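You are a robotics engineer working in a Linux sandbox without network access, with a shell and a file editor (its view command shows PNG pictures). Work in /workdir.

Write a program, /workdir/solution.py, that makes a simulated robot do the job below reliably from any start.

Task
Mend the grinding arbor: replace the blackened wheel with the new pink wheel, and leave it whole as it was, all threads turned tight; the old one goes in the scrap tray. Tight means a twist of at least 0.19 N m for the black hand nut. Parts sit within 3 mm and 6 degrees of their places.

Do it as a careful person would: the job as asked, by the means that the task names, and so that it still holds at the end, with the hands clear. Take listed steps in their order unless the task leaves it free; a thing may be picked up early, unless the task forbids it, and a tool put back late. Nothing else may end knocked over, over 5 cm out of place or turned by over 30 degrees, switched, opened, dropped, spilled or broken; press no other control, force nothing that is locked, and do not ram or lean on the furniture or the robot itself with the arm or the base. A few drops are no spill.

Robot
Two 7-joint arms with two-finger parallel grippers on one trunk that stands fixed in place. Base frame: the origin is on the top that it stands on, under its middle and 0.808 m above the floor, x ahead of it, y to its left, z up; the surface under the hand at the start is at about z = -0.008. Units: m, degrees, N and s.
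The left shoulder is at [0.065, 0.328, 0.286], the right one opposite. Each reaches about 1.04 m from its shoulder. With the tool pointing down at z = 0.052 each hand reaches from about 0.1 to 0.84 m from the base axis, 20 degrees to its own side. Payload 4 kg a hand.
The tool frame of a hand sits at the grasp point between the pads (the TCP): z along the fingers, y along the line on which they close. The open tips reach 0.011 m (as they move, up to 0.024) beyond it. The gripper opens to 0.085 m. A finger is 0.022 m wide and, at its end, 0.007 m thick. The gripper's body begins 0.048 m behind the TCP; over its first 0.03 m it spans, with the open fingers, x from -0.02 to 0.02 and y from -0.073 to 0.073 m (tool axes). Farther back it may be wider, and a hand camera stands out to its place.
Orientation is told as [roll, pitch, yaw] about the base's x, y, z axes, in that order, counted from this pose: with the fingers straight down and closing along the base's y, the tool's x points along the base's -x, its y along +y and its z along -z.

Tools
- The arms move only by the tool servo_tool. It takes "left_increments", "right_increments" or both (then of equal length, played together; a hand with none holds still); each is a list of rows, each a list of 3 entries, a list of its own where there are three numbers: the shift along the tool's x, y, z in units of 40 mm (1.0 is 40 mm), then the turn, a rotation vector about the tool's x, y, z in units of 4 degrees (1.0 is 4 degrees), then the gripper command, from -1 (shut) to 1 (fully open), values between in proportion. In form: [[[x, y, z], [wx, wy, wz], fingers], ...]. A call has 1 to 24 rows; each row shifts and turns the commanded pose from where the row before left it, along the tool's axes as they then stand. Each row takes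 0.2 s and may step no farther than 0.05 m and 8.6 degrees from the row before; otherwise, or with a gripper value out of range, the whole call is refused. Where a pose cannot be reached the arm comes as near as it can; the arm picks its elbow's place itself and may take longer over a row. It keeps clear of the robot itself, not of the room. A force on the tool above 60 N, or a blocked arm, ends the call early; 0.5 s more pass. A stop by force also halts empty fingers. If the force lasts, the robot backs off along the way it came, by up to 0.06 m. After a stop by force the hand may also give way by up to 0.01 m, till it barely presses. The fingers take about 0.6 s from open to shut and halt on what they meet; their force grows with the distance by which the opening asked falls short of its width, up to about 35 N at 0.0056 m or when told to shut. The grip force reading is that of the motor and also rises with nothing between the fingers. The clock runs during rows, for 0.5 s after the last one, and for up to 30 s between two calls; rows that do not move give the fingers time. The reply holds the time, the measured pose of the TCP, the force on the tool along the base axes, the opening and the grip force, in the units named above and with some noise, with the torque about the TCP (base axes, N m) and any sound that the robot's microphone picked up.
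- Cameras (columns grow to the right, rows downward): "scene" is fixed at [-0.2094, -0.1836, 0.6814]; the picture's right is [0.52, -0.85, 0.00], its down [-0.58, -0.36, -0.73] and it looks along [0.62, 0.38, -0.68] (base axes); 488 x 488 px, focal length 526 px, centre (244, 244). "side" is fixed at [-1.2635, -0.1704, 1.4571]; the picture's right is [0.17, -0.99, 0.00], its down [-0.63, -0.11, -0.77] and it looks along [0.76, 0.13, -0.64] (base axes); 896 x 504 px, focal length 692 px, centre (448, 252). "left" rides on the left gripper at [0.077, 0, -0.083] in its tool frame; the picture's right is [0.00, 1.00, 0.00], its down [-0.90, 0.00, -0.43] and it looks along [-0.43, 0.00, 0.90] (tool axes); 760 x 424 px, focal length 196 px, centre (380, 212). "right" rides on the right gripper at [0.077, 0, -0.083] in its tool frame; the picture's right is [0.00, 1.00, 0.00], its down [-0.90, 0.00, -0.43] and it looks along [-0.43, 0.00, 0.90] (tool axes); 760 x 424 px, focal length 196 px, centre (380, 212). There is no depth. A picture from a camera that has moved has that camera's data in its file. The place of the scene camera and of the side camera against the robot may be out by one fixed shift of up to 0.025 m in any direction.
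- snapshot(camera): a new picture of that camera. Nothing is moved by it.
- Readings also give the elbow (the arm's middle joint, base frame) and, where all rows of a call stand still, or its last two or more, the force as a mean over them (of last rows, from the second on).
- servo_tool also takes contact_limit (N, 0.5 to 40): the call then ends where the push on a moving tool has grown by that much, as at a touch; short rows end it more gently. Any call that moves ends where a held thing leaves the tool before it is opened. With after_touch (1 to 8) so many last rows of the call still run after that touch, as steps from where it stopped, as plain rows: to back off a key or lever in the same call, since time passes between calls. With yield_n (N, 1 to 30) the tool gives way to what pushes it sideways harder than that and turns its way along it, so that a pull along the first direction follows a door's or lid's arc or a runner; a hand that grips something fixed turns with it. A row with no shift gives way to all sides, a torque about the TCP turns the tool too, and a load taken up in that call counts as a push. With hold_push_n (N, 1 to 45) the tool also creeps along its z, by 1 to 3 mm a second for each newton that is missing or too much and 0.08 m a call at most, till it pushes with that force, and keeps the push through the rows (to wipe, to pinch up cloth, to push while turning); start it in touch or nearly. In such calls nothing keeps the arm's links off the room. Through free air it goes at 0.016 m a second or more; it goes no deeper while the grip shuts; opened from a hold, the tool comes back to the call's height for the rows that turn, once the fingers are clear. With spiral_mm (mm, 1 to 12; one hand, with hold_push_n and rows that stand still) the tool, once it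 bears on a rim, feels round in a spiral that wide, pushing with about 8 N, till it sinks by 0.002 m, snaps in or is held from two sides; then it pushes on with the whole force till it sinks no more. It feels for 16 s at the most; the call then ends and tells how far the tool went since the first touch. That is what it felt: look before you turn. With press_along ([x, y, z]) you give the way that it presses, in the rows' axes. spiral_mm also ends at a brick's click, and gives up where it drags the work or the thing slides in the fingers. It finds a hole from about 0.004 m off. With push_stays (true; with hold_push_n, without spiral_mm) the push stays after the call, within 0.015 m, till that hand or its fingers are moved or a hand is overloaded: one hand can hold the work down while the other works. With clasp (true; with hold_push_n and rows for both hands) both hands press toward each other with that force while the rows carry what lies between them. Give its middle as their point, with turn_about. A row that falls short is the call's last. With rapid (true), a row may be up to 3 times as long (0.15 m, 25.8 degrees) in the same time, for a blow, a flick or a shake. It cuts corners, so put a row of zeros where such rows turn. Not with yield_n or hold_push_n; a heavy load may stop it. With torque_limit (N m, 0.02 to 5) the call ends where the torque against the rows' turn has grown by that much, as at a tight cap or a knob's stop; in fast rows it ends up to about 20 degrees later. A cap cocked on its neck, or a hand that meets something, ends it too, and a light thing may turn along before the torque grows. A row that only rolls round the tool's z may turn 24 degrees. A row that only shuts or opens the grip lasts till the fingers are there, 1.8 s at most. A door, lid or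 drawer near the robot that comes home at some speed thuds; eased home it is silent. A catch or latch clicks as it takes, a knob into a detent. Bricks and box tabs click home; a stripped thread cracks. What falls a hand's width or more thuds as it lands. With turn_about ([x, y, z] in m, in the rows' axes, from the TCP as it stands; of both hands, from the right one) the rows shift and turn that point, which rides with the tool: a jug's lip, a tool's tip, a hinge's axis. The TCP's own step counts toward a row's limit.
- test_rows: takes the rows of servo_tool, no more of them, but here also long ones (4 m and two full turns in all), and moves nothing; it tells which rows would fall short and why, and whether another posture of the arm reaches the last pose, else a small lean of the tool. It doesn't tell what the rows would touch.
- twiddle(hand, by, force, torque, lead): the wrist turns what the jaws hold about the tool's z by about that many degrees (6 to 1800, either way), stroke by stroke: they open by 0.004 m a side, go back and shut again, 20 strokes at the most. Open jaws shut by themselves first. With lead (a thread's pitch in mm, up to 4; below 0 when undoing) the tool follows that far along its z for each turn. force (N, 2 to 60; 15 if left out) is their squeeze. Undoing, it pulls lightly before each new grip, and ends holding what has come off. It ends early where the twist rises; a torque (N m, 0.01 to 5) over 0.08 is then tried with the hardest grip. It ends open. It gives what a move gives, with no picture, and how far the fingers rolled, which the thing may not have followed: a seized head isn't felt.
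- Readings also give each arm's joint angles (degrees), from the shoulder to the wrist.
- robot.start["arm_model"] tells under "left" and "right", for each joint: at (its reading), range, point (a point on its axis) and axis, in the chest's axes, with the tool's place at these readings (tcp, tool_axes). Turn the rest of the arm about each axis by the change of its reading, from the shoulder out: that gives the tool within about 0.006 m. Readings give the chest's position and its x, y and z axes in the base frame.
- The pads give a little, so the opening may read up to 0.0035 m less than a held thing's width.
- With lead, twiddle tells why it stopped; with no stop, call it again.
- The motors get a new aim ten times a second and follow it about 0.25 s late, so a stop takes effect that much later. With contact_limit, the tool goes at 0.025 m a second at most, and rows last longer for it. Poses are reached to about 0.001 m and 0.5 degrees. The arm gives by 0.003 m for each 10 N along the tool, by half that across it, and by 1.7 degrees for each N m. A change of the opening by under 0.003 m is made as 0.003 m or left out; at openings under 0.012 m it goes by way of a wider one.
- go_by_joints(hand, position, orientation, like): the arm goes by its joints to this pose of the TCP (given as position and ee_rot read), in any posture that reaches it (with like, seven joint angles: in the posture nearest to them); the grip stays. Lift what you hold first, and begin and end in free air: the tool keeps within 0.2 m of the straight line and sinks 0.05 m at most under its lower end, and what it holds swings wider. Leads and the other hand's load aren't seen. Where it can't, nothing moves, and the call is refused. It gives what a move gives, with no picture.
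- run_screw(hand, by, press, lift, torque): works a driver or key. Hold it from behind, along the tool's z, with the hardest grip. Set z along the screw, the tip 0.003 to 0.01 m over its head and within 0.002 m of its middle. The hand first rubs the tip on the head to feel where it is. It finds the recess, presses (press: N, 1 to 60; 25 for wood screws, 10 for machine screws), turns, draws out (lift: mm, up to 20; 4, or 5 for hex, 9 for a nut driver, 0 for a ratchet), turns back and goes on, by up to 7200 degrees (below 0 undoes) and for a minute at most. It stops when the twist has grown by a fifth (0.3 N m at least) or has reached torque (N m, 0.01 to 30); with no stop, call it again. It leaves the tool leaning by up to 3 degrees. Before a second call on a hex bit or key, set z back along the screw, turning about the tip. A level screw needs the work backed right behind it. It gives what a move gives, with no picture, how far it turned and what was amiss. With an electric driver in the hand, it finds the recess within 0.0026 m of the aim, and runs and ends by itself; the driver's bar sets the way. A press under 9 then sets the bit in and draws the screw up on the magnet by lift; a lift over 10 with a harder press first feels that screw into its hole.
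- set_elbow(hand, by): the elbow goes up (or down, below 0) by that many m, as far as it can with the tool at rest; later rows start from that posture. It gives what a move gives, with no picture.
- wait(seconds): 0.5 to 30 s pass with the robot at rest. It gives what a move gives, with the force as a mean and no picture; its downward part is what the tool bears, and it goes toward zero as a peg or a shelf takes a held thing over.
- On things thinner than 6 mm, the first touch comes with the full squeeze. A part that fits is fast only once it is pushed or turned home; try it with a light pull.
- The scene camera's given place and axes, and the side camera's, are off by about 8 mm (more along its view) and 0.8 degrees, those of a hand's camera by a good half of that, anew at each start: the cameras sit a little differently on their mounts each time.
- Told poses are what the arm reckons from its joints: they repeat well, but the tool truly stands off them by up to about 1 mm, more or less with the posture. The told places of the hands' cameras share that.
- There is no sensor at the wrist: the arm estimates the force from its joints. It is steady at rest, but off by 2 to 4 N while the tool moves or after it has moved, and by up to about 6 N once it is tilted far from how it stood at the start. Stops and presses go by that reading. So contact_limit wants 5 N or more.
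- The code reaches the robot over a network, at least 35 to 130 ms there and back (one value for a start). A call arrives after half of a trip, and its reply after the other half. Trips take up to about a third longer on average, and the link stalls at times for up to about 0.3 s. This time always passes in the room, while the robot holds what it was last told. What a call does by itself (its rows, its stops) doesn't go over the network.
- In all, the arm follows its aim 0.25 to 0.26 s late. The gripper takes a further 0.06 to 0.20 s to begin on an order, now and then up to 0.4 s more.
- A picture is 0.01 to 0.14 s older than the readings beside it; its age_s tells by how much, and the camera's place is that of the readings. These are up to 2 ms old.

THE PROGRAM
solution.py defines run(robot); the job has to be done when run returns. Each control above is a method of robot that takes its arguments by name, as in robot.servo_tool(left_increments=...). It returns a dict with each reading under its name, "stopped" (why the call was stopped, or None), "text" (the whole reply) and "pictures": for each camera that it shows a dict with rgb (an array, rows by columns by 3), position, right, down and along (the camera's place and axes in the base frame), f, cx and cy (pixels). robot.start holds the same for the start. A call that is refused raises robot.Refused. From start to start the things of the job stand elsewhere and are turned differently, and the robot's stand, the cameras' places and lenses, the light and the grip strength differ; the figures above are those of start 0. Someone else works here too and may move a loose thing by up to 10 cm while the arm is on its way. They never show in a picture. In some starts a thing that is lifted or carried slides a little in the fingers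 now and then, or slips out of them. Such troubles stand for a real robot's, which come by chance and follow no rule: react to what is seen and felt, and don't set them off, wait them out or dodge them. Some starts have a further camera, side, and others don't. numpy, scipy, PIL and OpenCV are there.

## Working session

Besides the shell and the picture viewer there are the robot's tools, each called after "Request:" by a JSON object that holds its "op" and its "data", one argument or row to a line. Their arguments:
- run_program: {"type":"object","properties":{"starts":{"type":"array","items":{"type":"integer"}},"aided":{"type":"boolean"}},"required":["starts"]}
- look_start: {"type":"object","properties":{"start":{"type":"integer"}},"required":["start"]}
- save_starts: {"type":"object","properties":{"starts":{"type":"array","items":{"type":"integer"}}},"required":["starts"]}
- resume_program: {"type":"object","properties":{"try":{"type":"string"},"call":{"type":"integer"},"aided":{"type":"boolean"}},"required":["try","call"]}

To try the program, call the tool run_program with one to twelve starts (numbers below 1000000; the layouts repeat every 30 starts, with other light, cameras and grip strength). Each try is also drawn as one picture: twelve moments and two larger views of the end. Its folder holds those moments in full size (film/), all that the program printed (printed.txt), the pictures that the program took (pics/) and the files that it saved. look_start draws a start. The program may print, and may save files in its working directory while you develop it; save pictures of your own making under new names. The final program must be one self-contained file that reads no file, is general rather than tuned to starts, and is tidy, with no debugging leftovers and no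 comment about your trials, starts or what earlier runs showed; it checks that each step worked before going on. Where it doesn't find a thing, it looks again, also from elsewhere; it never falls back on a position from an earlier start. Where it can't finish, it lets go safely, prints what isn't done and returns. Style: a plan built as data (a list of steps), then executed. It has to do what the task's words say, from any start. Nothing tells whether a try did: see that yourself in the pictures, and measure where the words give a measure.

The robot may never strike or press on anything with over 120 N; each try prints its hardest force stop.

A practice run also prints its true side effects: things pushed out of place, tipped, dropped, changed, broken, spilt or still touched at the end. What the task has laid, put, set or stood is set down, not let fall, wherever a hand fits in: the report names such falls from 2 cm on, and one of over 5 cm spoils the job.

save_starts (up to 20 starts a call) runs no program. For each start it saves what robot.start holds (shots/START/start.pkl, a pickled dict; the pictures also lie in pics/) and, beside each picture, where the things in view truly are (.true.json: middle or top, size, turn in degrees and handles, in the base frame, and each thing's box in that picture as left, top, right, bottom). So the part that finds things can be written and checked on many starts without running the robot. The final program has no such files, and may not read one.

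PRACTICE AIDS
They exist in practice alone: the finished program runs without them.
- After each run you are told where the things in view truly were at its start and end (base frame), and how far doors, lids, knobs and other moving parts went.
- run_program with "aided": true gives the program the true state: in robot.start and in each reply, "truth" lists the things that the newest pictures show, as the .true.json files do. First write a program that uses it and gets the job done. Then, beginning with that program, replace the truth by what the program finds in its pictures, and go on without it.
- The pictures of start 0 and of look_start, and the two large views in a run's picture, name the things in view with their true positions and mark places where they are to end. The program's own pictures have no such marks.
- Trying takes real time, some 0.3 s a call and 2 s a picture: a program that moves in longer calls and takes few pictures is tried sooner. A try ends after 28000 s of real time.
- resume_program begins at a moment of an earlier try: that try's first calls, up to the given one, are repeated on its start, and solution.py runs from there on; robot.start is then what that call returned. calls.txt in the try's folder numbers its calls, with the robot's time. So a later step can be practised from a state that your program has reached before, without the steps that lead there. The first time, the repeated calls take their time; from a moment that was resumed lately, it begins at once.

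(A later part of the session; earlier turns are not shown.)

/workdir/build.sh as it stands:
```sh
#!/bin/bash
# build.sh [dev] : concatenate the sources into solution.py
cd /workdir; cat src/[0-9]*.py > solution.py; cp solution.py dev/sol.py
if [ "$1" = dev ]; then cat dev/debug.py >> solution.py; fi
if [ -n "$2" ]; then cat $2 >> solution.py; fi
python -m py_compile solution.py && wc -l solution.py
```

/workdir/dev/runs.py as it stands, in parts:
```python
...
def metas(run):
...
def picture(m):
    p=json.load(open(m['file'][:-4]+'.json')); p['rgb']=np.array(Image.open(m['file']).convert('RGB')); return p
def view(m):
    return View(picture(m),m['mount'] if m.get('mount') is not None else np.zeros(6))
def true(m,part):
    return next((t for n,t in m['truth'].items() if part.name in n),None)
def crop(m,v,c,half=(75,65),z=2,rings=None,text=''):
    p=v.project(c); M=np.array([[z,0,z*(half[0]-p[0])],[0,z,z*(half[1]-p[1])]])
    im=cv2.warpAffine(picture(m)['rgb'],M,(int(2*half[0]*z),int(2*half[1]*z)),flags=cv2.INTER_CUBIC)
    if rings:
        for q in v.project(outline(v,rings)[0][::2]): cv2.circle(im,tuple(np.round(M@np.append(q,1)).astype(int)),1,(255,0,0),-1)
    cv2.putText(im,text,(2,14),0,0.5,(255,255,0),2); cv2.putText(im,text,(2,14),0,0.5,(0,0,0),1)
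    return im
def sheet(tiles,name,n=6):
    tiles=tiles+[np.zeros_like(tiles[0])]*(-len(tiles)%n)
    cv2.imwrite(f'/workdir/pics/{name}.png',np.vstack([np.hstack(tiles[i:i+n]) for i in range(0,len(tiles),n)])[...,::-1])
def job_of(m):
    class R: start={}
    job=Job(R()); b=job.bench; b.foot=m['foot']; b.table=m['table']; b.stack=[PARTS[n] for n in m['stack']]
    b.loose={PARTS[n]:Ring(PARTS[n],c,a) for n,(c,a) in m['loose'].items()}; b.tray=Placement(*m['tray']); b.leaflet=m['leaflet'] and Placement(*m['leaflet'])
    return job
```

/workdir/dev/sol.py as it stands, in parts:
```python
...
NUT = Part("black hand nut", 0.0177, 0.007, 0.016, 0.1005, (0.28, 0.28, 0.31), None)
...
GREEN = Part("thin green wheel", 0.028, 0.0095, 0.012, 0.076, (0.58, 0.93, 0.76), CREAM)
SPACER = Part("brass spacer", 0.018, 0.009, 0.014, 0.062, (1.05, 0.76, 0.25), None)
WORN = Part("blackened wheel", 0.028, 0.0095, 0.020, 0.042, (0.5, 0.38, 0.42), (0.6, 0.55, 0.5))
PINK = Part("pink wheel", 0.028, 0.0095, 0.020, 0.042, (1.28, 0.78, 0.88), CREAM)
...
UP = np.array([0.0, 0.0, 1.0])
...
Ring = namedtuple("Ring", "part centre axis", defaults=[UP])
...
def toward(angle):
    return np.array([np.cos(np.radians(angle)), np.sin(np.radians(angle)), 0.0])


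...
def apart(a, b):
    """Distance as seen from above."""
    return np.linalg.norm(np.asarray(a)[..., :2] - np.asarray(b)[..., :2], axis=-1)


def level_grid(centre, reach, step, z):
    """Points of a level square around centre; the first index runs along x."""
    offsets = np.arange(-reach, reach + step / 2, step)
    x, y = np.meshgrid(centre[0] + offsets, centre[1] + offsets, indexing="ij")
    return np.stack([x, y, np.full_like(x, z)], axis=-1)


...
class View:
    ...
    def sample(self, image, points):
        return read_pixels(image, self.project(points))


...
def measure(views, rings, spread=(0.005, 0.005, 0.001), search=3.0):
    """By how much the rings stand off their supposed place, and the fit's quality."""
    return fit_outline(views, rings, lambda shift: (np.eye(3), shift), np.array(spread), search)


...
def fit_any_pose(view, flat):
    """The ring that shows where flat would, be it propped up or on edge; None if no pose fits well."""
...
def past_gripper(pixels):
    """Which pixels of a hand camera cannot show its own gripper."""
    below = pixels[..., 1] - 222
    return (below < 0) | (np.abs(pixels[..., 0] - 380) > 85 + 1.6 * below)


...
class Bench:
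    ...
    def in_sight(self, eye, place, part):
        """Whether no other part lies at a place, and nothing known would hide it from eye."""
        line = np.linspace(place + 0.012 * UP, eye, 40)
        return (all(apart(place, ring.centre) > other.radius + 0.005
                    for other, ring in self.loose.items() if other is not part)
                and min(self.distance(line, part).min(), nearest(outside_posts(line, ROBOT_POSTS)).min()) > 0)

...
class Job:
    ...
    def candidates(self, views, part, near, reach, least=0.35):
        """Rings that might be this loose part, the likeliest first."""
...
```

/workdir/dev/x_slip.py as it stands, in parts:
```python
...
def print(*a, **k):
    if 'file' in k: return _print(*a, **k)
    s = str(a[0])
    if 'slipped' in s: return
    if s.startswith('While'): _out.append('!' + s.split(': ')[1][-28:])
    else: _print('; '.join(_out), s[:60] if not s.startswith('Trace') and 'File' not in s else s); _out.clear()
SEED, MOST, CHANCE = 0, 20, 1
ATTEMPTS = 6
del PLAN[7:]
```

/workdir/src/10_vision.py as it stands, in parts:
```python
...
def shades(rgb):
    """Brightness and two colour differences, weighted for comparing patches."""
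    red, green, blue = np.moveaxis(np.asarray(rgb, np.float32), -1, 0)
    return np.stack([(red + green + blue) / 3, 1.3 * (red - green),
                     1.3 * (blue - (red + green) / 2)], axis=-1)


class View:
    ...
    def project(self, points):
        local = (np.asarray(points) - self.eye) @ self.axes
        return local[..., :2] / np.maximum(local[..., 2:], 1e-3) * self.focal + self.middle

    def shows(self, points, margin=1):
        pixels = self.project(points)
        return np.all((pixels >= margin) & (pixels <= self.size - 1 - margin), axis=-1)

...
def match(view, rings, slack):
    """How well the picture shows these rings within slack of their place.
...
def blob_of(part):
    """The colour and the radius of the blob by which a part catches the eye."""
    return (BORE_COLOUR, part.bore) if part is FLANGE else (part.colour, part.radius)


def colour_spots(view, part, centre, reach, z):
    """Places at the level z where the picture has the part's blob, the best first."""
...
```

```bash
cd /workdir && cat dev/debug.py && sed -i 's/^ATTEMPTS = 6/ATTEMPTS = 9/; s/^SEED, MOST, CHANCE = .*/SEED, MOST, CHANCE = 0, 20, 0.7/' dev/x_slip.py && ./build.sh dev dev/x_slip.py
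```

```text
# ===== development wrapper =====
import pickle, sys, time, traceback
np.set_printoptions(suppress=True, linewidth=220, precision=1)
_log = open('log.txt', 'w'); _J = []; _n = [0]; _clock = [0]
def LOG(*a): print(' '.join(' '.join(map(str, a)).split()).replace('[ ', '[').replace('array', ''), file=_log, flush=True)
def _callers():
    names = [f.name for f in traceback.extract_stack() if not f.name.startswith(('_', '<'))]
    names = names[names.index('carry_out') + 1:] if 'carry_out' in names else names[-4:]
    return '/'.join(n for n in names if n not in ('play', 'call', 'take', 'travel'))
class _Robot:
    def __init__(s, r): s.r = r; s.start = r.start; s.Refused = r.Refused
    def __getattr__(s, name):
        def call(**k):
            rep = getattr(s.r, name)(**k); _n[0] += 1
            job = _J[0]; b = job.bench
            if name == 'snapshot':
                cam = k['camera']; h = next((h for h in job.hands if h.side == cam), None)
                T = {t['name']: (t.get('centre', t.get('top')), t.get('tilt'), t.get('yaw')) for t in rep.get('truth') or []}
                meta = dict(n=_n[0], cam=cam, where=_callers(), truth=T, foot=b.foot, table=b.table, stack=[p.name for p in b.stack],
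                            loose={p.name: (r.centre, r.axis) for p, r in b.loose.items()}, tray=b.tray and tuple(b.tray), leaflet=b.leaflet and tuple(b.leaflet))
                if h: meta.update(mount=h.mount, pose=tuple(h.pose), axes=h.axes, width=float(h.reading('gripper_width')), load=h.load and (h.load.part.name, h.load.centre, h.load.axis))
                pickle.dump(meta, open('meta.pkl', 'ab'))
                LOG(_n[0], 'SNAP', cam, _callers())
            elif name == 'test_rows':
                if 'fall short' in rep['text']: LOG(_n[0], 'TEST', rep['text'][:300].replace('\n', ' | '))
            else:
                side = k.get('hand') or next((x for x in ('left', 'right') if x + '_increments' in k), None) or _clock[0]
                _clock[0] = side
                g = lambda key: np.asarray(rep[f'{side}_{key}'], float)
                rel = (g('position') - (b.foot if b.foot is not None else 0)) * 1000
                extra = [l[:160] for l in rep['text'].split('\n') if l and not l.startswith(('left_', 'right_', 'chest', 'clock', 'stops so')) and 'joints allow' not in l]
                extra = [('TOUCH' if 'changed by as much' in l else l) for l in extra]
                LOG(_n[0], f"{rep['clock']:.0f}s", side[0], _callers(), rel, g('ee_rot'), 'F', g('wrist_force'), f"Tz {g('wrist_torque')[2]:.2f} w {g('gripper_width')*1000:.1f} g {g('grasp_force'):.0f}", g('joint angles').round().astype(int), *extra)
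            return rep
        return call
def _spy(owner, name, show=lambda r: r):
    f = owner[name] if isinstance(owner, dict) else getattr(owner, name)
    def _w(*a, **k):
        r = f(*a, **k); LOG('   >', name, show(r)); return r
    owner.__setitem__(name, _w) if isinstance(owner, dict) else setattr(owner, name, _w)
_spy(globals(), 'calibrate', lambda r: (r[0][:3] * 1000, np.degrees(r[0][3:]), r[1] * 1000, float(round(r[2], 2))))
_spy(globals(), 'measure', lambda r: (r[0] * 1000, float(round(r[1], 2))))
_spy(globals(), 'find_tray', lambda r: (float(round(r[0], 2)), r[1] and (r[1][0] * 1000, round(r[1][1]))))
_spy(globals(), 'sightings', lambda r: [((l * 100).astype(int), p * 1000) for l, p in r[:3]])
_spy(Job, 'rise_on_spindle', lambda r: r and round(r * 1000, 2))
_spy(globals(), 'nut_rise', lambda r: r and round(r * 1000, 2)); _spy(Job, 'nut_twist', lambda r: round(r, 2)); _spy(Job, 'chart')
_spy(Hand, 'sight_load', lambda r: round(r * 1000, 2)); _spy(globals(), 'tray_cover', lambda r: round(r, 2))
_spy(Job, 'stance_for', lambda r: (r.hand.side, r.lean))
_init = Job.__init__
def _i(s, robot): _J.append(s); _init(s, robot)
Job.__init__ = _i
_co = Job.carry_out
def _c(s, step): LOG('=====', step.words); return _co(s, step)
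Job.carry_out = _c
_rec = Job.recover
def _r(s, e): LOG('!!!!! SETBACK', e); return _rec(s, e)
Job.recover = _r
_run = run
def run(robot):
    t = time.time(); c = time.process_time()
    try: _run(_Robot(robot))
    except Exception: print(traceback.format_exc()[-900:])
    print(f'calls {_n[0]} real {time.time() - t:.0f}s cpu {time.process_time() - c:.0f}s')
1786 solution.py
```

Request:
{"op": "run_program", "data": {
  "starts": [0,1,10,23,2,4,6,7],
  "aided": true
}}

```text
start 0: the program ran to its end; ended at 517 s after 362 calls; force stops 0; side effects: none; picture: runs/021_start0/film.png
truly, at the start (base frame, m): pink wheel middle [0.479, 0.352, 0.002], turned 48.0 degrees; thin green wheel middle [0.35, 0.151, 0.074], turned -133.0 degrees; steel flange middle [0.35, 0.151, 0.086], turned -133.0 degrees; black hand nut middle [0.35, 0.151, 0.101], turned -133.0 degrees; blackened wheel middle [0.35, 0.151, 0.044], turned -133.0 degrees; scrap top [0.219, -0.072, -0.004], turned -136.0 degrees; leaflet middle [0.496, -0.113, 0.125], turned -132.0 degrees; coarse blue wheel middle [0.577, 0.309, 0.0], turned -133.0 degrees; scrap tray middle [0.219, -0.072, 0.007], turned -136.0 degrees
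truly, at the end (base frame, m): 
nut r91 z1 t180 The arbor is mended and the blackened wheel is in the scrap 
 calls 362 real 376s cpu 14s

start 1: the program ran to its end; ended at 571 s after 392 calls; force stops 0; side effects: none; picture: runs/021_start1/film.png
truly, at the start (base frame, m): pink wheel middle [0.659, -0.081, 0.004], turned 62.0 degrees; thin green wheel middle [0.538, -0.055, 0.076], turned 171.0 degrees; steel flange middle [0.538, -0.055, 0.088], turned 171.0 degrees; black hand nut middle [0.538, -0.055, 0.103], turned 171.0 degrees; blackened wheel middle [0.538, -0.055, 0.046], turned 171.0 degrees; scrap top [0.255, 0.034, -0.002], turned -173.0 degrees; leaflet middle [0.489, -0.281, 0.127], turned 165.0 degrees; scrap tray middle [0.255, 0.034, 0.009], turned -173.0 degrees
truly, at the end (base frame, m): pink wheel middle [0.659, -0.081, 0.004], turned 62.0 degrees; wide brass spacer middle [0.599, -0.155, 0.001], turned 126.0 degrees; thin green wheel middle [0.418, -0.095, 0.0], turned 68.0 degrees; steel flange middle [0.498, 0.066, 0.0], turned -37.0 degrees; black hand nut middle [0.419, 0.005, 0.002], turned 158.0 degrees; blackened wheel middle [0.255, 0.034, 0.008], turned -32.0 degrees; scrap top [0.255, 0.034, -0.002], turned -173.0 degrees; scrap tray middle [0.255, 0.034, 0.009], turned -173.0 degrees; leaflet middle [0.489, -0.281, 0.127], turned 165.0 degrees
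flang r251 z-0 t180; green r120 z-0 t180; black r76 z8 t163 The arbor is mended and the blackened wheel is in the scrap 
 calls 392 real 420s cpu 19s

start 10: the program ran to its end; ended at 1346 s after 850 calls; force stops 0; side effects: ga worn was dropped, not set down; picture: runs/021_start10/film.png
truly, at the start (base frame, m): pink wheel middle [0.663, 0.124, 0.002], turned -40.0 degrees; thin green wheel middle [0.543, -0.043, 0.074], turned 173.0 degrees; steel flange middle [0.543, -0.043, 0.086], turned 173.0 degrees; black hand nut middle [0.543, -0.043, 0.101], turned 173.0 degrees; blackened wheel middle [0.543, -0.043, 0.044], turned 173.0 degrees; scrap top [0.304, 0.011, -0.004], turned -153.0 degrees; leaflet middle [0.471, -0.216, 0.125], turned 172.0 degrees; scrap tray middle [0.304, 0.011, 0.007], turned -153.0 degrees
truly, at the end (base frame, m): pink wheel middle [0.663, 0.124, 0.002], turned -40.0 degrees; wide brass spacer middle [0.543, 0.177, -0.001], turned 132.0 degrees; thin green wheel middle [0.442, -0.003, -0.002], turned -115.0 degrees; steel flange middle [0.584, 0.077, -0.002], turned -119.0 degrees; black hand nut middle [0.484, 0.076, 0.0], turned 132.0 degrees; blackened wheel middle [0.448, -0.007, 0.014], turned -82.0 degrees; scrap top [0.304, 0.011, -0.004], turned -153.0 degrees; leaflet middle [0.471, -0.216, 0.125], turned 172.0 degrees
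nut r248 z0 t0; space r99 z0 t0; black r102 z12 t180; !ere to be seen on the table.; !wheel is not on the spindle.; !ere to be seen on the table.; !wheel is not on the spindle.; !ere to be seen on the table.; !wheel is not on the spindle.; !ere to be seen on the table.; !wheel is not on the spindle. Not done: put the blackened wheel in the scrap tray.
 calls 850 real 853s cpu 92s

start 23: the program ran to its end; ended at 518 s after 314 calls; force stops 0; side effects: none; picture: runs/021_start23/film.png
truly, at the start (base frame, m): pink wheel middle [0.62, 0.043, 0.009], turned -14.0 degrees; thin green wheel middle [0.507, -0.007, 0.081], turned 179.0 degrees; steel flange middle [0.507, -0.007, 0.093], turned 179.0 degrees; black hand nut middle [0.507, -0.007, 0.108], turned 179.0 degrees; blackened wheel middle [0.507, -0.007, 0.051], turned 179.0 degrees; scrap top [0.246, 0.031, 0.003], turned -171.0 degrees; leaflet middle [0.533, -0.269, 0.132], turned 166.0 degrees; scrap tray middle [0.246, 0.031, 0.014], turned -171.0 degrees
truly, at the end (base frame, m): pink wheel middle [0.62, 0.043, 0.009], turned -14.0 degrees; wide brass spacer middle [0.407, 0.153, 0.006], turned 171.0 degrees; thin green wheel middle [0.447, -0.098, 0.005], turned 23.0 degrees; steel flange middle [0.507, 0.132, 0.005], turned -174.0 degrees; black hand nut middle [0.388, 0.055, 0.007], turned 129.0 degrees; blackened wheel middle [0.217, 0.035, 0.013], turned 50.0 degrees; scrap top [0.216, 0.035, 0.003], turned -176.0 degrees; scrap tray middle [0.216, 0.035, 0.014], turned -176.0 degrees; leaflet middle [0.533, -0.269, 0.132], turned 166.0 degrees
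green r159 z1 t180; black r181 z1 t0 The arbor is mended and the blackened wheel is in the scrap 
 calls 314 real 375s cpu 13s

start 2: the program ran to its end; ended at 1625 s after 975 calls; force stops 0; side effects: ga worn was dropped, not set down; picture: runs/021_start2/film.png
truly, at the start (base frame, m): pink wheel middle [0.834, 0.144, 0.006], turned -16.0 degrees; wide brass spacer middle [0.577, -0.01, 0.065], turned 179.0 degrees; thin green wheel middle [0.577, -0.01, 0.078], turned 179.0 degrees; steel flange middle [0.577, -0.01, 0.09], turned 179.0 degrees; black hand nut middle [0.577, -0.01, 0.105], turned 179.0 degrees; blackened wheel middle [0.577, -0.01, 0.048], turned 179.0 degrees; scrap top [0.372, -0.075, 0.0], turned 167.0 degrees; scrap tray middle [0.372, -0.075, 0.011], turned 167.0 degrees; leaflet middle [0.661, -0.321, 0.129], turned 176.0 degrees
truly, at the end (base frame, m): 
flang r222 z-0 t180; !ere to be seen on the table.; !wheel is not on the spindle.; !ere to be seen on the table.; !wheel is not on the spindle.; !ere to be seen on the table.; !wheel is not on the spindle.; !ere to be seen on the table.; !wheel is not on the spindle. Not done: put the blackened wheel in the scrap tray.
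 calls 975 real 972s cpu 73s

start 4: the program ran to its end; ended at 593 s after 418 calls; force stops 0; side effects: none; picture: runs/021_start4/film.png
truly, at the start (base frame, m): pink wheel middle [0.201, 0.181, 0.001], turned 51.0 degrees; wide brass spacer middle [0.247, 0.091, 0.06], turned -75.0 degrees; thin green wheel middle [0.247, 0.091, 0.073], turned -75.0 degrees; steel flange middle [0.247, 0.091, 0.085], turned -75.0 degrees; black hand nut middle [0.247, 0.091, 0.1], turned -75.0 degrees; blackened wheel middle [0.247, 0.091, 0.043], turned -75.0 degrees; scrap top [0.242, -0.216, -0.005], turned -49.0 degrees; leaflet middle [0.537, 0.154, 0.124], turned -68.0 degrees; coarse blue wheel middle [0.233, 0.367, -0.001], turned -75.0 degrees; scrap tray middle [0.242, -0.216, 0.006], turned -49.0 degrees
truly, at the end (base frame, m): pink wheel middle [0.201, 0.181, 0.001], turned 51.0 degrees; wide brass spacer middle [0.367, 0.051, -0.002], turned -110.0 degrees; thin green wheel middle [0.306, 0.21, -0.003], turned -78.0 degrees; steel flange middle [0.307, -0.029, -0.003], turned -125.0 degrees; black hand nut middle [0.127, 0.031, -0.001], turned -73.0 degrees; blackened wheel middle [0.24, -0.216, 0.005], turned -113.0 degrees; scrap top [0.242, -0.216, -0.005], turned -49.0 degrees; scrap tray middle [0.242, -0.216, 0.006], turned -49.0 degrees; leaflet middle [0.537, 0.154, 0.124], turned -68.0 degrees
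nut r81 z-1 t180; flang r88 z-1 t180; green r212 z-1 t0; black r103 z-1 t180 The arbor is mended and the blackened wheel is in the scrap 
 calls 418 real 425s cpu 16s

start 6: the program ran to its end; ended at 1042 s after 632 calls; force stops 0; side effects: none; picture: runs/021_start6/film.png
truly, at the start (base frame, m): pink wheel middle [0.326, 0.281, 0.007], turned 127.0 degrees; wide brass spacer middle [0.28, 0.123, 0.066], turned -124.0 degrees; thin green wheel middle [0.28, 0.123, 0.079], turned -124.0 degrees; steel flange middle [0.28, 0.123, 0.091], turned -124.0 degrees; black hand nut middle [0.28, 0.123, 0.106], turned -124.0 degrees; blackened wheel middle [0.28, 0.123, 0.049], turned -124.0 degrees; scrap top [0.194, -0.089, 0.001], turned -123.0 degrees; leaflet middle [0.607, 0.09, 0.13], turned -128.0 degrees; scrap tray middle [0.194, -0.089, 0.012], turned -123.0 degrees; coarse blue wheel middle [0.482, 0.312, 0.005], turned -124.0 degrees
truly, at the end (base frame, m): pink wheel middle [0.326, 0.281, 0.007], turned 127.0 degrees; wide brass spacer middle [0.239, 0.024, 0.004], turned -160.0 degrees; thin green wheel middle [0.401, 0.102, 0.003], turned -156.0 degrees; steel flange middle [0.323, 0.002, 0.003], turned -109.0 degrees; black hand nut middle [0.4, 0.184, 0.005], turned -140.0 degrees; blackened wheel middle [0.194, -0.089, 0.011], turned -128.0 degrees; scrap top [0.194, -0.089, 0.001], turned -123.0 degrees; scrap tray middle [0.194, -0.089, 0.012], turned -123.0 degrees
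space r213 z1 t0; !ere to be seen on the table.; !pacer is not on the spindle.; !ere to be seen on the table.; !pacer is not on the spindle.; black r143 z7 t13 The arbor is mended and the blackened wheel is in the scrap 
 calls 632 real 663s cpu 36s

start 7: the program ran to its end; ended at 611 s after 418 calls; force stops 0; side effects: none; picture: runs/021_start7/film.png
truly, at the start (base frame, m): pink wheel middle [0.525, 0.387, 0.004], turned 102.0 degrees; wide brass spacer middle [0.4, 0.378, 0.063], turned -129.0 degrees; thin green wheel middle [0.4, 0.378, 0.076], turned -129.0 degrees; steel flange middle [0.4, 0.378, 0.088], turned -129.0 degrees; black hand nut middle [0.4, 0.378, 0.102], turned -129.0 degrees; blackened wheel middle [0.4, 0.378, 0.046], turned -129.0 degrees; scrap top [0.213, 0.166, -0.002], turned -103.0 degrees; coarse blue wheel middle [0.616, 0.55, 0.002], turned -129.0 degrees; scrap tray middle [0.213, 0.166, 0.009], turned -103.0 degrees; leaflet middle [0.671, 0.183, 0.127], turned -116.0 degrees
truly, at the end (base frame, m): 
nut r167 z1 t0; flang r158 z1 t180 The arbor is mended and the blackened wheel is in the scrap 
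 calls 418 real 419s cpu 18s
```

```bash
cd /workdir && grep -n "SETBACK\|LANDED\|=====\|sightings\|> measure" runs/021_start2/log.txt | sed -n '/blackened/,$p' | cut -c1-220 | head -50; echo; grep -n "SETBACK\|LANDED\|=====\|sightings\|> measure\|SNAP" runs/021_start6/log.txt | sed -n '/take off the spacer/,/blackened/p' | cut -c1-200 | head -40
```

```text
369:===== put the blackened wheel in the scrap tray
387:!!!!! SETBACK the blackened wheel slipped out of the fingers
407:> sightings []
408:> sightings []
409:> sightings [(([93]), ([455.4, 51.3, 4.5]))]
410:> sightings [(([88]), ([515.7, -130.2, 2.5]))]
411:> sightings [(([91]), ([416. , 151.1, 3.5]))]
412:> sightings [(([46]), ([534.1, -15.5, 6.5]))]
413:> measure (([0.4, -0.7, 2.6]), 0.19)
418:> sightings []
419:> sightings []
420:> sightings [(([93]), ([455.7, 51.3, 4.5]))]
421:> sightings [(([86]), ([516. , -130.5, 2.5]))]
422:> sightings [(([90]), ([415.5, 152.1, 3.5]))]
423:> sightings [(([45]), ([533.5, -16.4, 6.5])), (([44]), ([723.1, -240.8, 6.5]))]
428:> sightings []
429:> sightings []
430:> sightings [(([93]), ([456.5, 51.6, 4.5]))]
431:> sightings [(([87]), ([516.1, -130.6, 2.5]))]
432:> sightings [(([91]), ([416.2, 151.7, 3.5]))]
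433:> sightings [(([46]), ([534.1, -14.5, 6.5]))]
434:> measure (([0.4, 0.7, -9.3]), 0.2)
439:> sightings [(([83]), ([834.9, 144.2, 6.5]))]
440:> sightings [(([82]), ([846.6, -71.9, 4.5]))]
441:> sightings [(([87]), ([457.4, 50.9, 4.5]))]
442:> sightings [(([84]), ([514.9, -128.6, 2.5]))]
443:> sightings []
444:> sightings [(([41]), ([815.4, -235.5, 6.5]))]
445:> measure (([-0. , 0.6, 2.1]), 0.17)
450:> sightings []
451:> sightings []
452:> sightings [(([84]), ([457.3, 50.9, 4.5]))]
453:> sightings [(([86]), ([515.7, -130.4, 2.5]))]
454:> sightings [(([92]), ([416.6, 152.1, 3.5]))]
455:> sightings [(([41]), ([719.2, -243.5, 6.5])), (([39]), ([816.1, -244.7, 6.5])), (([37]), ([608.2, -32.5, 6.5]))]
460:> sightings []
461:> sightings []
462:> sightings [(([87]), ([457.3, 50.8, 4.5]))]
463:> sightings [(([83]), ([514.9, -128.7, 2.5]))]
464:> sightings []
465:> sightings [(([40]), ([815.2, -234.5, 6.5]))]
466:> measure (([2. , -0.3, -1.1]), 0.16)
471:> sightings []
472:> sightings []
473:> sightings []
474:> sightings []
475:> sightings []
476:> sightings []
481:> sightings []
482:> sightings []

219:===== take off the spacer
222:203 SNAP left take_off/lift_off/rise_on_spindle/look_at_spindle
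231:212 SNAP left take_off/lift_off/take_up/sight_load
236:!!!!! SETBACK the brass spacer slipped out of the fingers
241:222 SNAP left recover/look_at_spindle
242:##### LANDED space r213 z1 t0
246:226 SNAP left take_off/pick_up/locate/examine/look_at/look_down
247:> sightings []
248:> sightings []
249:> sightings []
250:> sightings []
251:> sightings []
255:230 SNAP left take_off/pick_up/locate/leads/look_at/look_down
256:> sightings []
257:> sightings []
258:> sightings []
259:> sightings []
260:> sightings []
264:234 SNAP left take_off/pick_up/locate/leads/look_at/look_down
265:> sightings []
266:> sightings []
267:> sightings [(([93]), ([399.5, 183.9, 4.3]))]
268:> sightings [(([88]), ([400.2, 102.3, 2.3]))]
269:> sightings []
276:242 SNAP right take_off/pick_up/locate/leads/look_at/look_down
277:> sightings []
278:> sightings []
279:> sightings [(([94]), ([401.4, 178.3, 4.3]))]
280:> sightings [(([84]), ([402.3, 96.5, 2.3]))]
281:> sightings []
288:250 SNAP left take_off/pick_up/locate/leads/look_at/look_down
289:> sightings []
290:> sightings []
291:> sightings []
292:> sightings []
293:> sightings [(([88]), ([98.8, 10.2, 3.3]))]
299:256 SNAP left take_off/pick_up/locate/examine/look_at/look_down
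300:> sightings []
301:> sightings []
302:> sightings []
```

View /workdir/runs/021_start2/film.png

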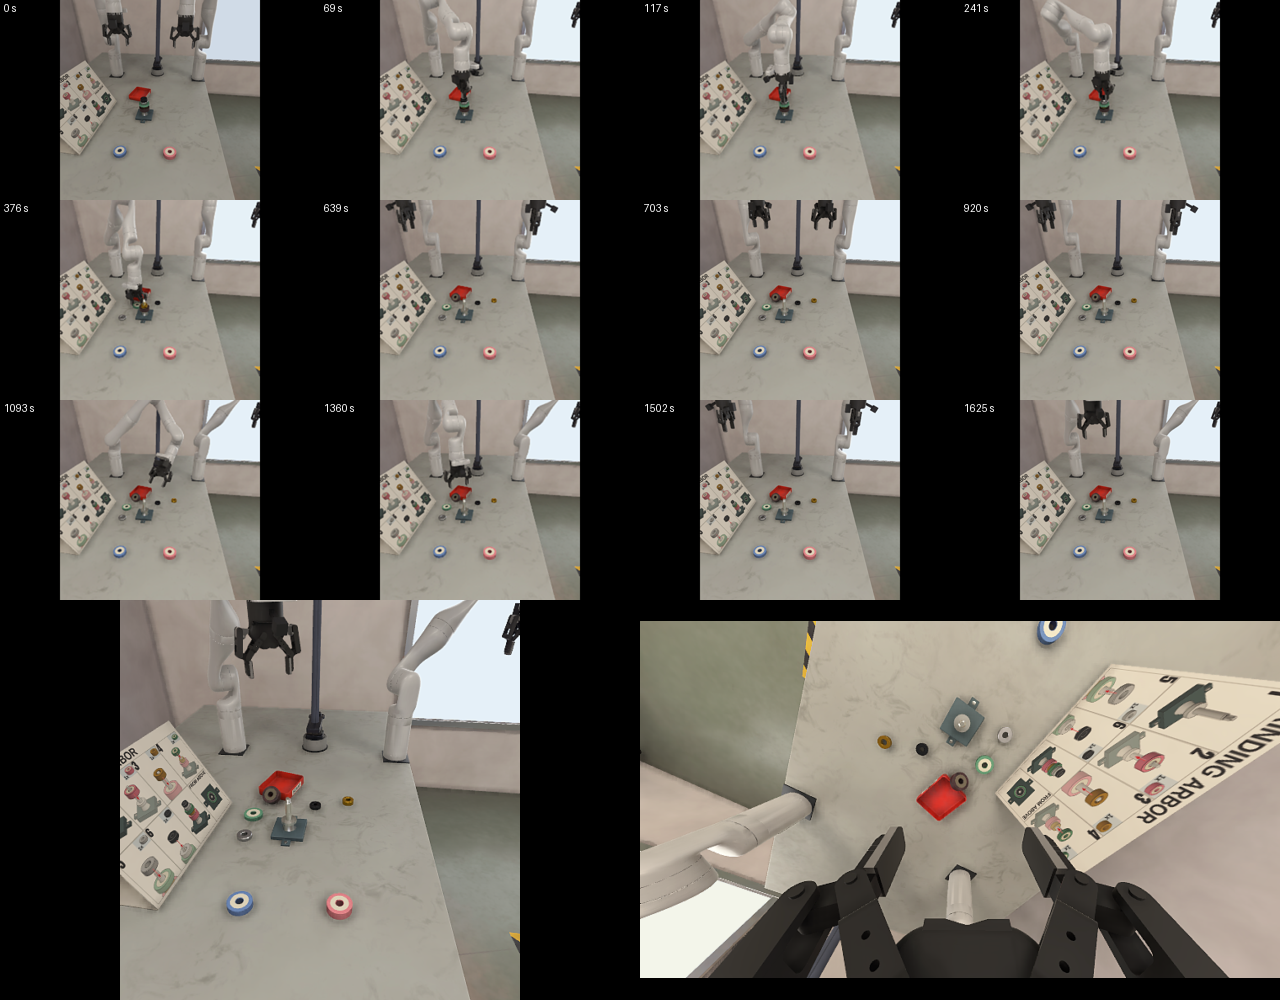

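```bash
cd /workdir/dev && cat > t_one.py <<'E'
from runs import *
ims=[]
for run,part,c,key in [('021_start2',WORN,None,'scrap/'),('021_start10',WORN,(0.448,-0.007,0.014),'scrap/'),('021_start6',SPACER,(0.099,0.010,0.004),'take_off')]:
  k=0
  for m in metas(run):
    if 'look_at/' in m['where'] and key in m['where'] and part.name in m['loose'] and (run!='021_start6' or m['n']>250):
        v=view(m); j=job_of(m); g=j.bench.loose[part]; b=j.bench
        if c is None: c=(0.455,-0.09,0.02)
        c=np.array(c)
        if not v.shows(c,20) or not past_gripper(v.project(c)) and apart(c,v.eye)>0.05: continue
        sp=colour_spots(v,part,g.centre,0.35,b.table+part.height/2)
        near=[(i,s*1000,b.in_sight(v.eye,s,part),round(match(v,[Ring(part,s)],0.02)[0],2)) for i,s in enumerate(sp) if apart(s,c)<0.04]
        print(run,m['n'],m['where'][-30:],v.eye*1000,round(m['pose'][2]),near)
        ims.append(crop(m,v,c,(70,60),2,None,f"{run[4:]} {m['n']}")); k+=1
        if k==4: break
sheet(ims,'hard3',4)
E
python t_one.py
```

```text
021_start2 339 cate/examine/look_at/look_down [542.7 -11.9 240.4] 0 [(0, array([426.8, -93.7,   6.5]), np.True_, 0.34)]
021_start2 343 locate/leads/look_at/look_down [542.6 -11.8 310.7] 0 [(0, array([429.8, -93.7,   6.5]), np.True_, 0.28)]
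021_start2 347 cate/examine/look_at/look_down [530.3 -14.5 240.4] 0 [(0, array([429.8, -93.7,   6.5]), np.True_, 0.28)]
021_start2 367 locate/leads/look_at/look_down [480.9 102.4 310.4] 0 [(0, array([432.8, -99.7,   6.5]), np.True_, 0.22)]
021_start10 291 cate/examine/look_at/look_down [508.1 -33.8 235.2] 0 [(0, array([438. ,  -9.7,   1.7]), False, 0.82)]
021_start10 295 locate/leads/look_at/look_down [508.  -34.  304.2] 0 [(0, array([438. , -12.7,   1.7]), False, 0.84)]
021_start10 299 cate/examine/look_at/look_down [508.8 -59.8 234.3] 0 [(0, array([438. ,  -9.7,   1.7]), False, 0.8)]
021_start10 307 locate/leads/look_at/look_down [443.4  78.4 304.5] 0 [(0, array([447. , -15.7,   1.7]), False, 0.7)]
021_start6 256 cate/examine/look_at/look_down [223.7  42.9 246.8] 45 [(0, array([98.5, 11.9,  3.3]), np.True_, 0.83)]
021_start6 272 cate/examine/look_at/look_down [226.4  38.2 247.5] 45 []
021_start6 343 locate/leads/look_at/look_down [321.  456.3 342.9] 55 [(0, array([97.9,  7.2,  3.3]), np.True_, 0.87)]
021_start6 347 cate/examine/look_at/look_down [224.8  35.4 247.1] 45 []
```

View /workdir/pics/hard3.png

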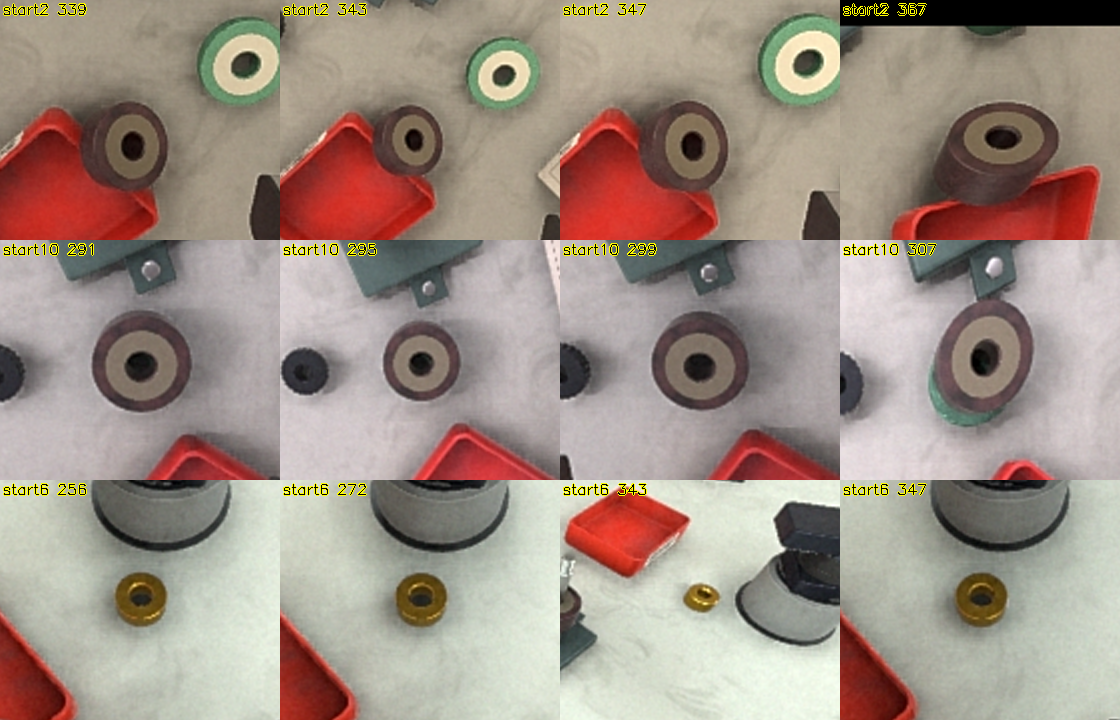

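```bash
cd /workdir && sed -n '293,312p' runs/021_start6/log.txt | cut -c1-200; grep -n "> measure" runs/021_start6/log.txt | head -20; grep -n "pick_up" runs/021_start6/log.txt | grep -v locate | head -12 | cut -c1-220; cd dev; cat > t_one.py <<'E'
from runs import *
import sol
for m in metas('021_start6'):
    if m['n'] in (256,272,347):
        v=view(m); j=job_of(m); g=Ring(SPACER,np.array([0.099,0.010,j.bench.table+0.007]))
        cs=j.candidates([v],SPACER,g.centre,0.15)
        for c in cs:
            sh,q=measure([v],[c],(0.005,)*3); r=c._replace(centre=c.centre+sh)
            print(m['n'],c.centre*1000,sh*1000,q,match(v,[r],0.001)[0],fit_any_pose(v,c))
E
python t_one.py
```

```text
> sightings [(([88]), ([98.8, 10.2, 3.3]))]
> stance_for ('left', 45)
252 411s l take_off/pick_up/locate/examine/look_at/look_down/go/follow [-161.3 -176.4 226.7] [-0.2 0.3 38.7] F [0.4 -1.6 1. ] Tz 0.15 w 84.8 g 0 [51 20 -40 103 15 61 45]
253 414s l take_off/pick_up/locate/examine/look_at/look_down/go/follow [-65.9 -81.1 127.1] [-0.2 45.1 14.9] F [1.3 0.2 2.3] Tz 0.08 w 84.8 g 0 [0 53 -52 108 1 58 118]
254 416s l take_off/pick_up/locate/examine/look_at/look_down/go/tidy_elbow [-65.8 -81.5 127.3] [-0.2 45.1 14.9] F [1.6 0.8 2.1] Tz 0.12 w 84.8 g 0 [29 40 -4 109 -32 68 154] left hand out of reach, app
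255 418s l take_off/pick_up/locate/examine/look_at/look_down/rest [-65.7 -81.5 127.2] [-0.2 45.1 15. ] F [1.5 0.7 2.1] Tz 0.11 w 84.8 g 0 [29 40 -4 109 -32 68 154]
256 SNAP left take_off/pick_up/locate/examine/look_at/look_down
> sightings []
> sightings []
> sightings []
> sightings []
> sightings []
257 418s r take_off/pick_up/locate/leads/overview/rise [-106.7 -762.4 428.4] [0.1 -0.1 155.1] F [-0.5 0.4 -1.1] Tz 0.02 w 85.3 g 0 [-24 2 48 84 -1 95 47]
258 421s l take_off/pick_up/locate/leads/overview/rise [-65.7 -81.4 423.8] [-0.2 45. 15. ] F [0.3 0. 0.9] Tz -0.10 w 84.8 g 0 [28 17 -5 82 -33 110 128]
259 425s l take_off/pick_up/locate/leads/overview/unfold [80.2 76.8 423.5] [0.1 -0.1 90.1] F [-0.8 -2.8 1.2] Tz 0.18 w 84.8 g 0 [25 2 1 84 0 94 67]
260 428s r take_off/pick_up/locate/leads/overview/unfold [80.1 -322.9 423.3] [0. -0.1 -89.8] F [0. -0.3 0.1] Tz 0.12 w 85.3 g 0 [22 2 -1 84 0 94 67]
261 429s r take_off/pick_up/locate/leads/overview/rest [80.1 -323.3 423.5] [0. -0.1 -89.9] F [0.1 -0.2 0.3] Tz 0.12 w 85.3 g 0 [22 2 -1 84 0 94 67]
262 SNAP right take_off/pick_up/locate/leads/overview
263 430s r take_off/pick_up/locate/leads/overview/rest [80.2 -323.3 423.5] [0. -0.1 -89.9] F [0.1 -0.3 0.2] Tz 0.12 w 85.3 g 0 [22 2 -1 84 0 94 67]
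264 SNAP left take_off/pick_up/locate/leads/overview
601:> measure (([-3.3, -0.9, -5.6]), 1.0)
602:> measure (([-1.4, -0.4, -1.9]), 0.98)
630:> measure (([0.1, -0.4, -3.2]), 0.98)
631:> measure (([0.1, -0.4, -1.3]), 0.92)
691:> measure (([-4.1, -0.9, 2.3]), 0.6)
692:> measure (([1.1, -1.9, 2.8]), 0.05)
713:> measure (([-7.7, -5.2, 12.7]), 0.7)
714:> measure (([-1. , 4.4, -2.9]), 0.3)
725:> measure (([0.9, -1.8, 1.6]), 0.2)
772:> measure (([-0.9, 0.1, 3.6]), 0.87)
773:> measure (([-1. , 0.1, 2.1]), 0.91)
802:> measure (([0.5, 0.1, 0. ]), 1.0)
803:> measure (([0.5, 0.1, 0. ]), 1.0)
604:477 808s l take_off/pick_up/set_jaws [-64.6 -79.9 127.1] [-0.1 45.1 14.9] F [0.7 0.2 1. ] Tz 0.14 w 54.5 g 0 [31 40 -1 109 -33 69 155]
605:479 811s l take_off/pick_up/go/follow [-172.9 -110.7 51.9] [-0.1 45.1 14.9] F [1.4 0. 0.3] Tz 0.17 w 54.5 g 0 [39 47 -9 122 -47 47 162]
606:480 812s l take_off/pick_up/rest [-172.8 -110.7 52.1] [-0.1 45.1 14.9] F [1.5 0.1 0.2] Tz 0.16 w 54.5 g 0 [39 47 -9 122 -47 47 162]
607:481 SNAP left take_off/pick_up
608:482 813s l take_off/pick_up/move/follow [-171.9 -110.9 43.8] [-0.2 45.1 14.9] F [1.3 0.4 1.2] Tz 0.10 w 54.5 g 0 [37 49 -10 122 -46 45 162]
609:483 814s l take_off/pick_up/probe [-172.5 -111.2 26. ] [-0.2 45.1 14.9] F [1. 1. 1.4] Tz 0.08 w 54.5 g 0 [33 53 -17 121 -42 39 159]
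610:484 816s l take_off/pick_up/rest [-172.5 -111. 26.2] [-0.2 45.1 14.9] F [1.1 1. 1.4] Tz 0.09 w 54.5 g 0 [33 53 -17 121 -42 39 159]
611:485 817s l take_off/pick_up/shut_on/set_jaws [-172.5 -111.2 26.1] [-0.2 45.1 14.9] F [1.1 1. 1.3] Tz 0.14 w 35.5 g 44 [33 53 -17 121 -42 39 159]
612:486 818s l take_off/pick_up/take_up/sight_load/rest [-172.5 -111.1 26.1] [-0.2 45.1 14.9] F [1.1 0.9 1.3] Tz 0.13 w 35.5 g 44 [33 53 -17 121 -42 39 159]
613:487 SNAP left take_off/pick_up/take_up/sight_load
615:488 819s l take_off/pick_up/move/follow [-172.9 -110.2 55.5] [-0.2 45. 14.8] F [0.8 -0.6 0.4] Tz -0.08 w 35.5 g 44 [33 48 -17 122 -40 43 156]
633:499 840s l take_off/pick_up/set_jaws [37.2 -99.6 157.1] [0. 0.2 0.1] F [-0.4 -1.5 -0.2] Tz -0.09 w 54.0 g 0 [50 23 0 108 0 48 130]
```

```bash
cd /workdir/dev; cat > t_one.py <<'E'
from runs import *
import sol
np.set_printoptions(precision=2)
for m in metas('021_start6'):
    if m['n'] in (256,272,347):
        v=view(m); j=job_of(m); g=Ring(SPACER,np.array([0.099,0.010,j.bench.table+0.007])); raw=picture(m)['rgb']
        p=v.project(g.centre); print(m['n'],m['file'],p,(raw[100,100]/v.rgb[100,100]),raw[int(p[1])+25,int(p[0])], v.sample(v.rgb,g.centre[None]+[[0,0.013,0.007]]))
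        sp=colour_spots(v,SPACER,g.centre,0.15,g.centre[2]); print(sp[:3]*1000)
        s=sp[0]; l,sh=match(v,[Ring(SPACER,s)],0.016); print(l,sh*1000,j.bench.in_sight(v.eye,s,SPACER),j.bench.in_sight(v.eye,s+sh,SPACER))
E
python t_one.py
```

```text
256 /workdir/runs/021_start6/pics/295_left.png [379.91 183.68] [222.73 229.69 213.86] [192 199 187] [[0.45 0.31 0.08]]
[]Traceback (most recent call last):
  File "/workdir/dev/t_one.py", line 9, in <module>
    s=sp[0]; l,sh=match(v,[Ring(SPACER,s)],0.016); print(l,sh*1000,j.bench.in_sight(v.eye,s,SPACER),j.bench.in_sight(v.eye,s+sh,SPACER))
      ~~^^^
IndexError: index 0 is out of bounds for axis 0 with size 0
```

View /workdir/runs/021_start6/pics/295_left.png

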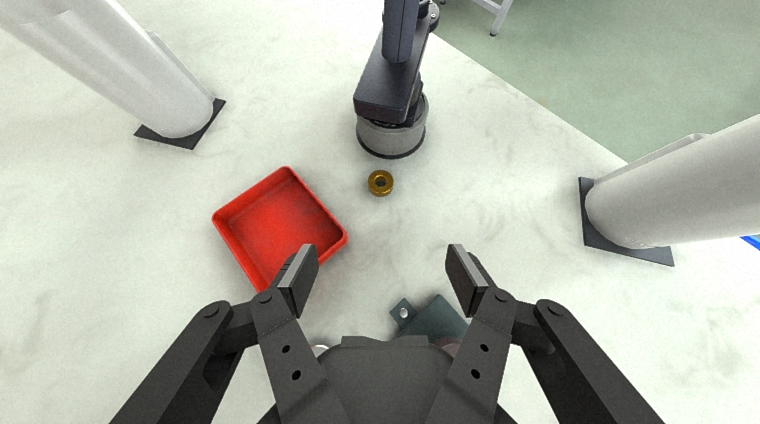

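```bash
cd /workdir/dev; cat > t_col.py <<'E'
from runs import *
np.set_printoptions(precision=2)
res={}
for run in sorted(os.listdir('/workdir/runs')):
  if not run.startswith(('013','014','015','016','019','020','021')) or not os.path.exists(f'/workdir/runs/{run}/meta.pkl'): continue
  for m in metas(run):
    if not m['truth'] or m['cam'] not in ('left','right') or m.get('mount') is None or not np.any(m['mount']) or m.get('load'): continue
    v=None
    for part in (SPACER,GREEN,PINK,WORN,NUT):
        t=true(m,part)
        if t is None or part.name not in m['loose'] or t[0][2]>m['table']+0.013: continue
        v=v or view(m); c=np.array(t[0])
        if not v.shows(c,20) or not past_gripper(v.project(c)) and apart(c,v.eye)>0.03 or apart(c,v.eye)>0.25 or not job_of(m).bench.in_sight(v.eye,c,part): continue
        r=0.0135 if part.label is None else 0.024
        pts=c+UP*part.height/2+r*np.array([toward(a) for a in range(0,360,20)])
        col=np.median(v.sample(v.rgb,pts),axis=0)
        g=level_grid(c,0.15,0.003,c[2]); colour,size=blob_of(part)
        alike=np.exp(-np.sum(((v.sample(v.shades,g)-shades(colour))/[0.4,0.25,0.25])**2,-1))*v.shows(g)
        blob=ndimage.gaussian_filter(alike,0.75*size/0.003)-ndimage.gaussian_filter(alike,1.6*size/0.003)
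        res.setdefault(part.name,[]).append([*col,blob[46:55,46:55].max()*10,match(v,[Ring(part,c)],0.004)[0]])
for k,a in res.items(): print(k,len(a)); print(np.percentile(a,[1,5,50,95],axis=0))
E
time python t_col.py
```

```text
black hand nut 833
[[0.14 0.14 0.16 3.16 0.81]
 [0.16 0.16 0.18 3.26 0.84]
 [0.26 0.27 0.3  3.77 0.93]
 [0.57 0.58 0.65 4.11 0.96]]
thin green wheel 422
[[ 0.4   0.33  0.33 -0.1   0.14]
 [ 0.43  0.35  0.36 -0.07  0.28]
 [ 0.63  0.89  0.78  0.89  0.84]
 [ 0.84  1.17  1.03  1.14  0.88]]
pink wheel 704
[[0.95 0.62 0.69 0.14 0.74]
 [0.98 0.65 0.74 0.3  0.77]
 [1.18 0.8  0.89 0.78 0.86]
 [1.41 0.97 1.07 1.44 0.91]]
brass spacer 281
[[0.43 0.32 0.08 0.01 0.48]
 [0.6  0.44 0.12 0.04 0.74]
 [0.8  0.61 0.21 0.6  0.91]
 [1.31 1.17 0.76 1.94 0.94]]
blackened wheel 146
[[0.3  0.24 0.27 2.23 0.76]
 [0.31 0.25 0.28 2.37 0.87]
 [0.45 0.36 0.38 2.43 0.92]
 [0.58 0.48 0.51 3.15 0.95]]
real	0m53.314s
user	0m48.974s
sys	0m0.967s
```

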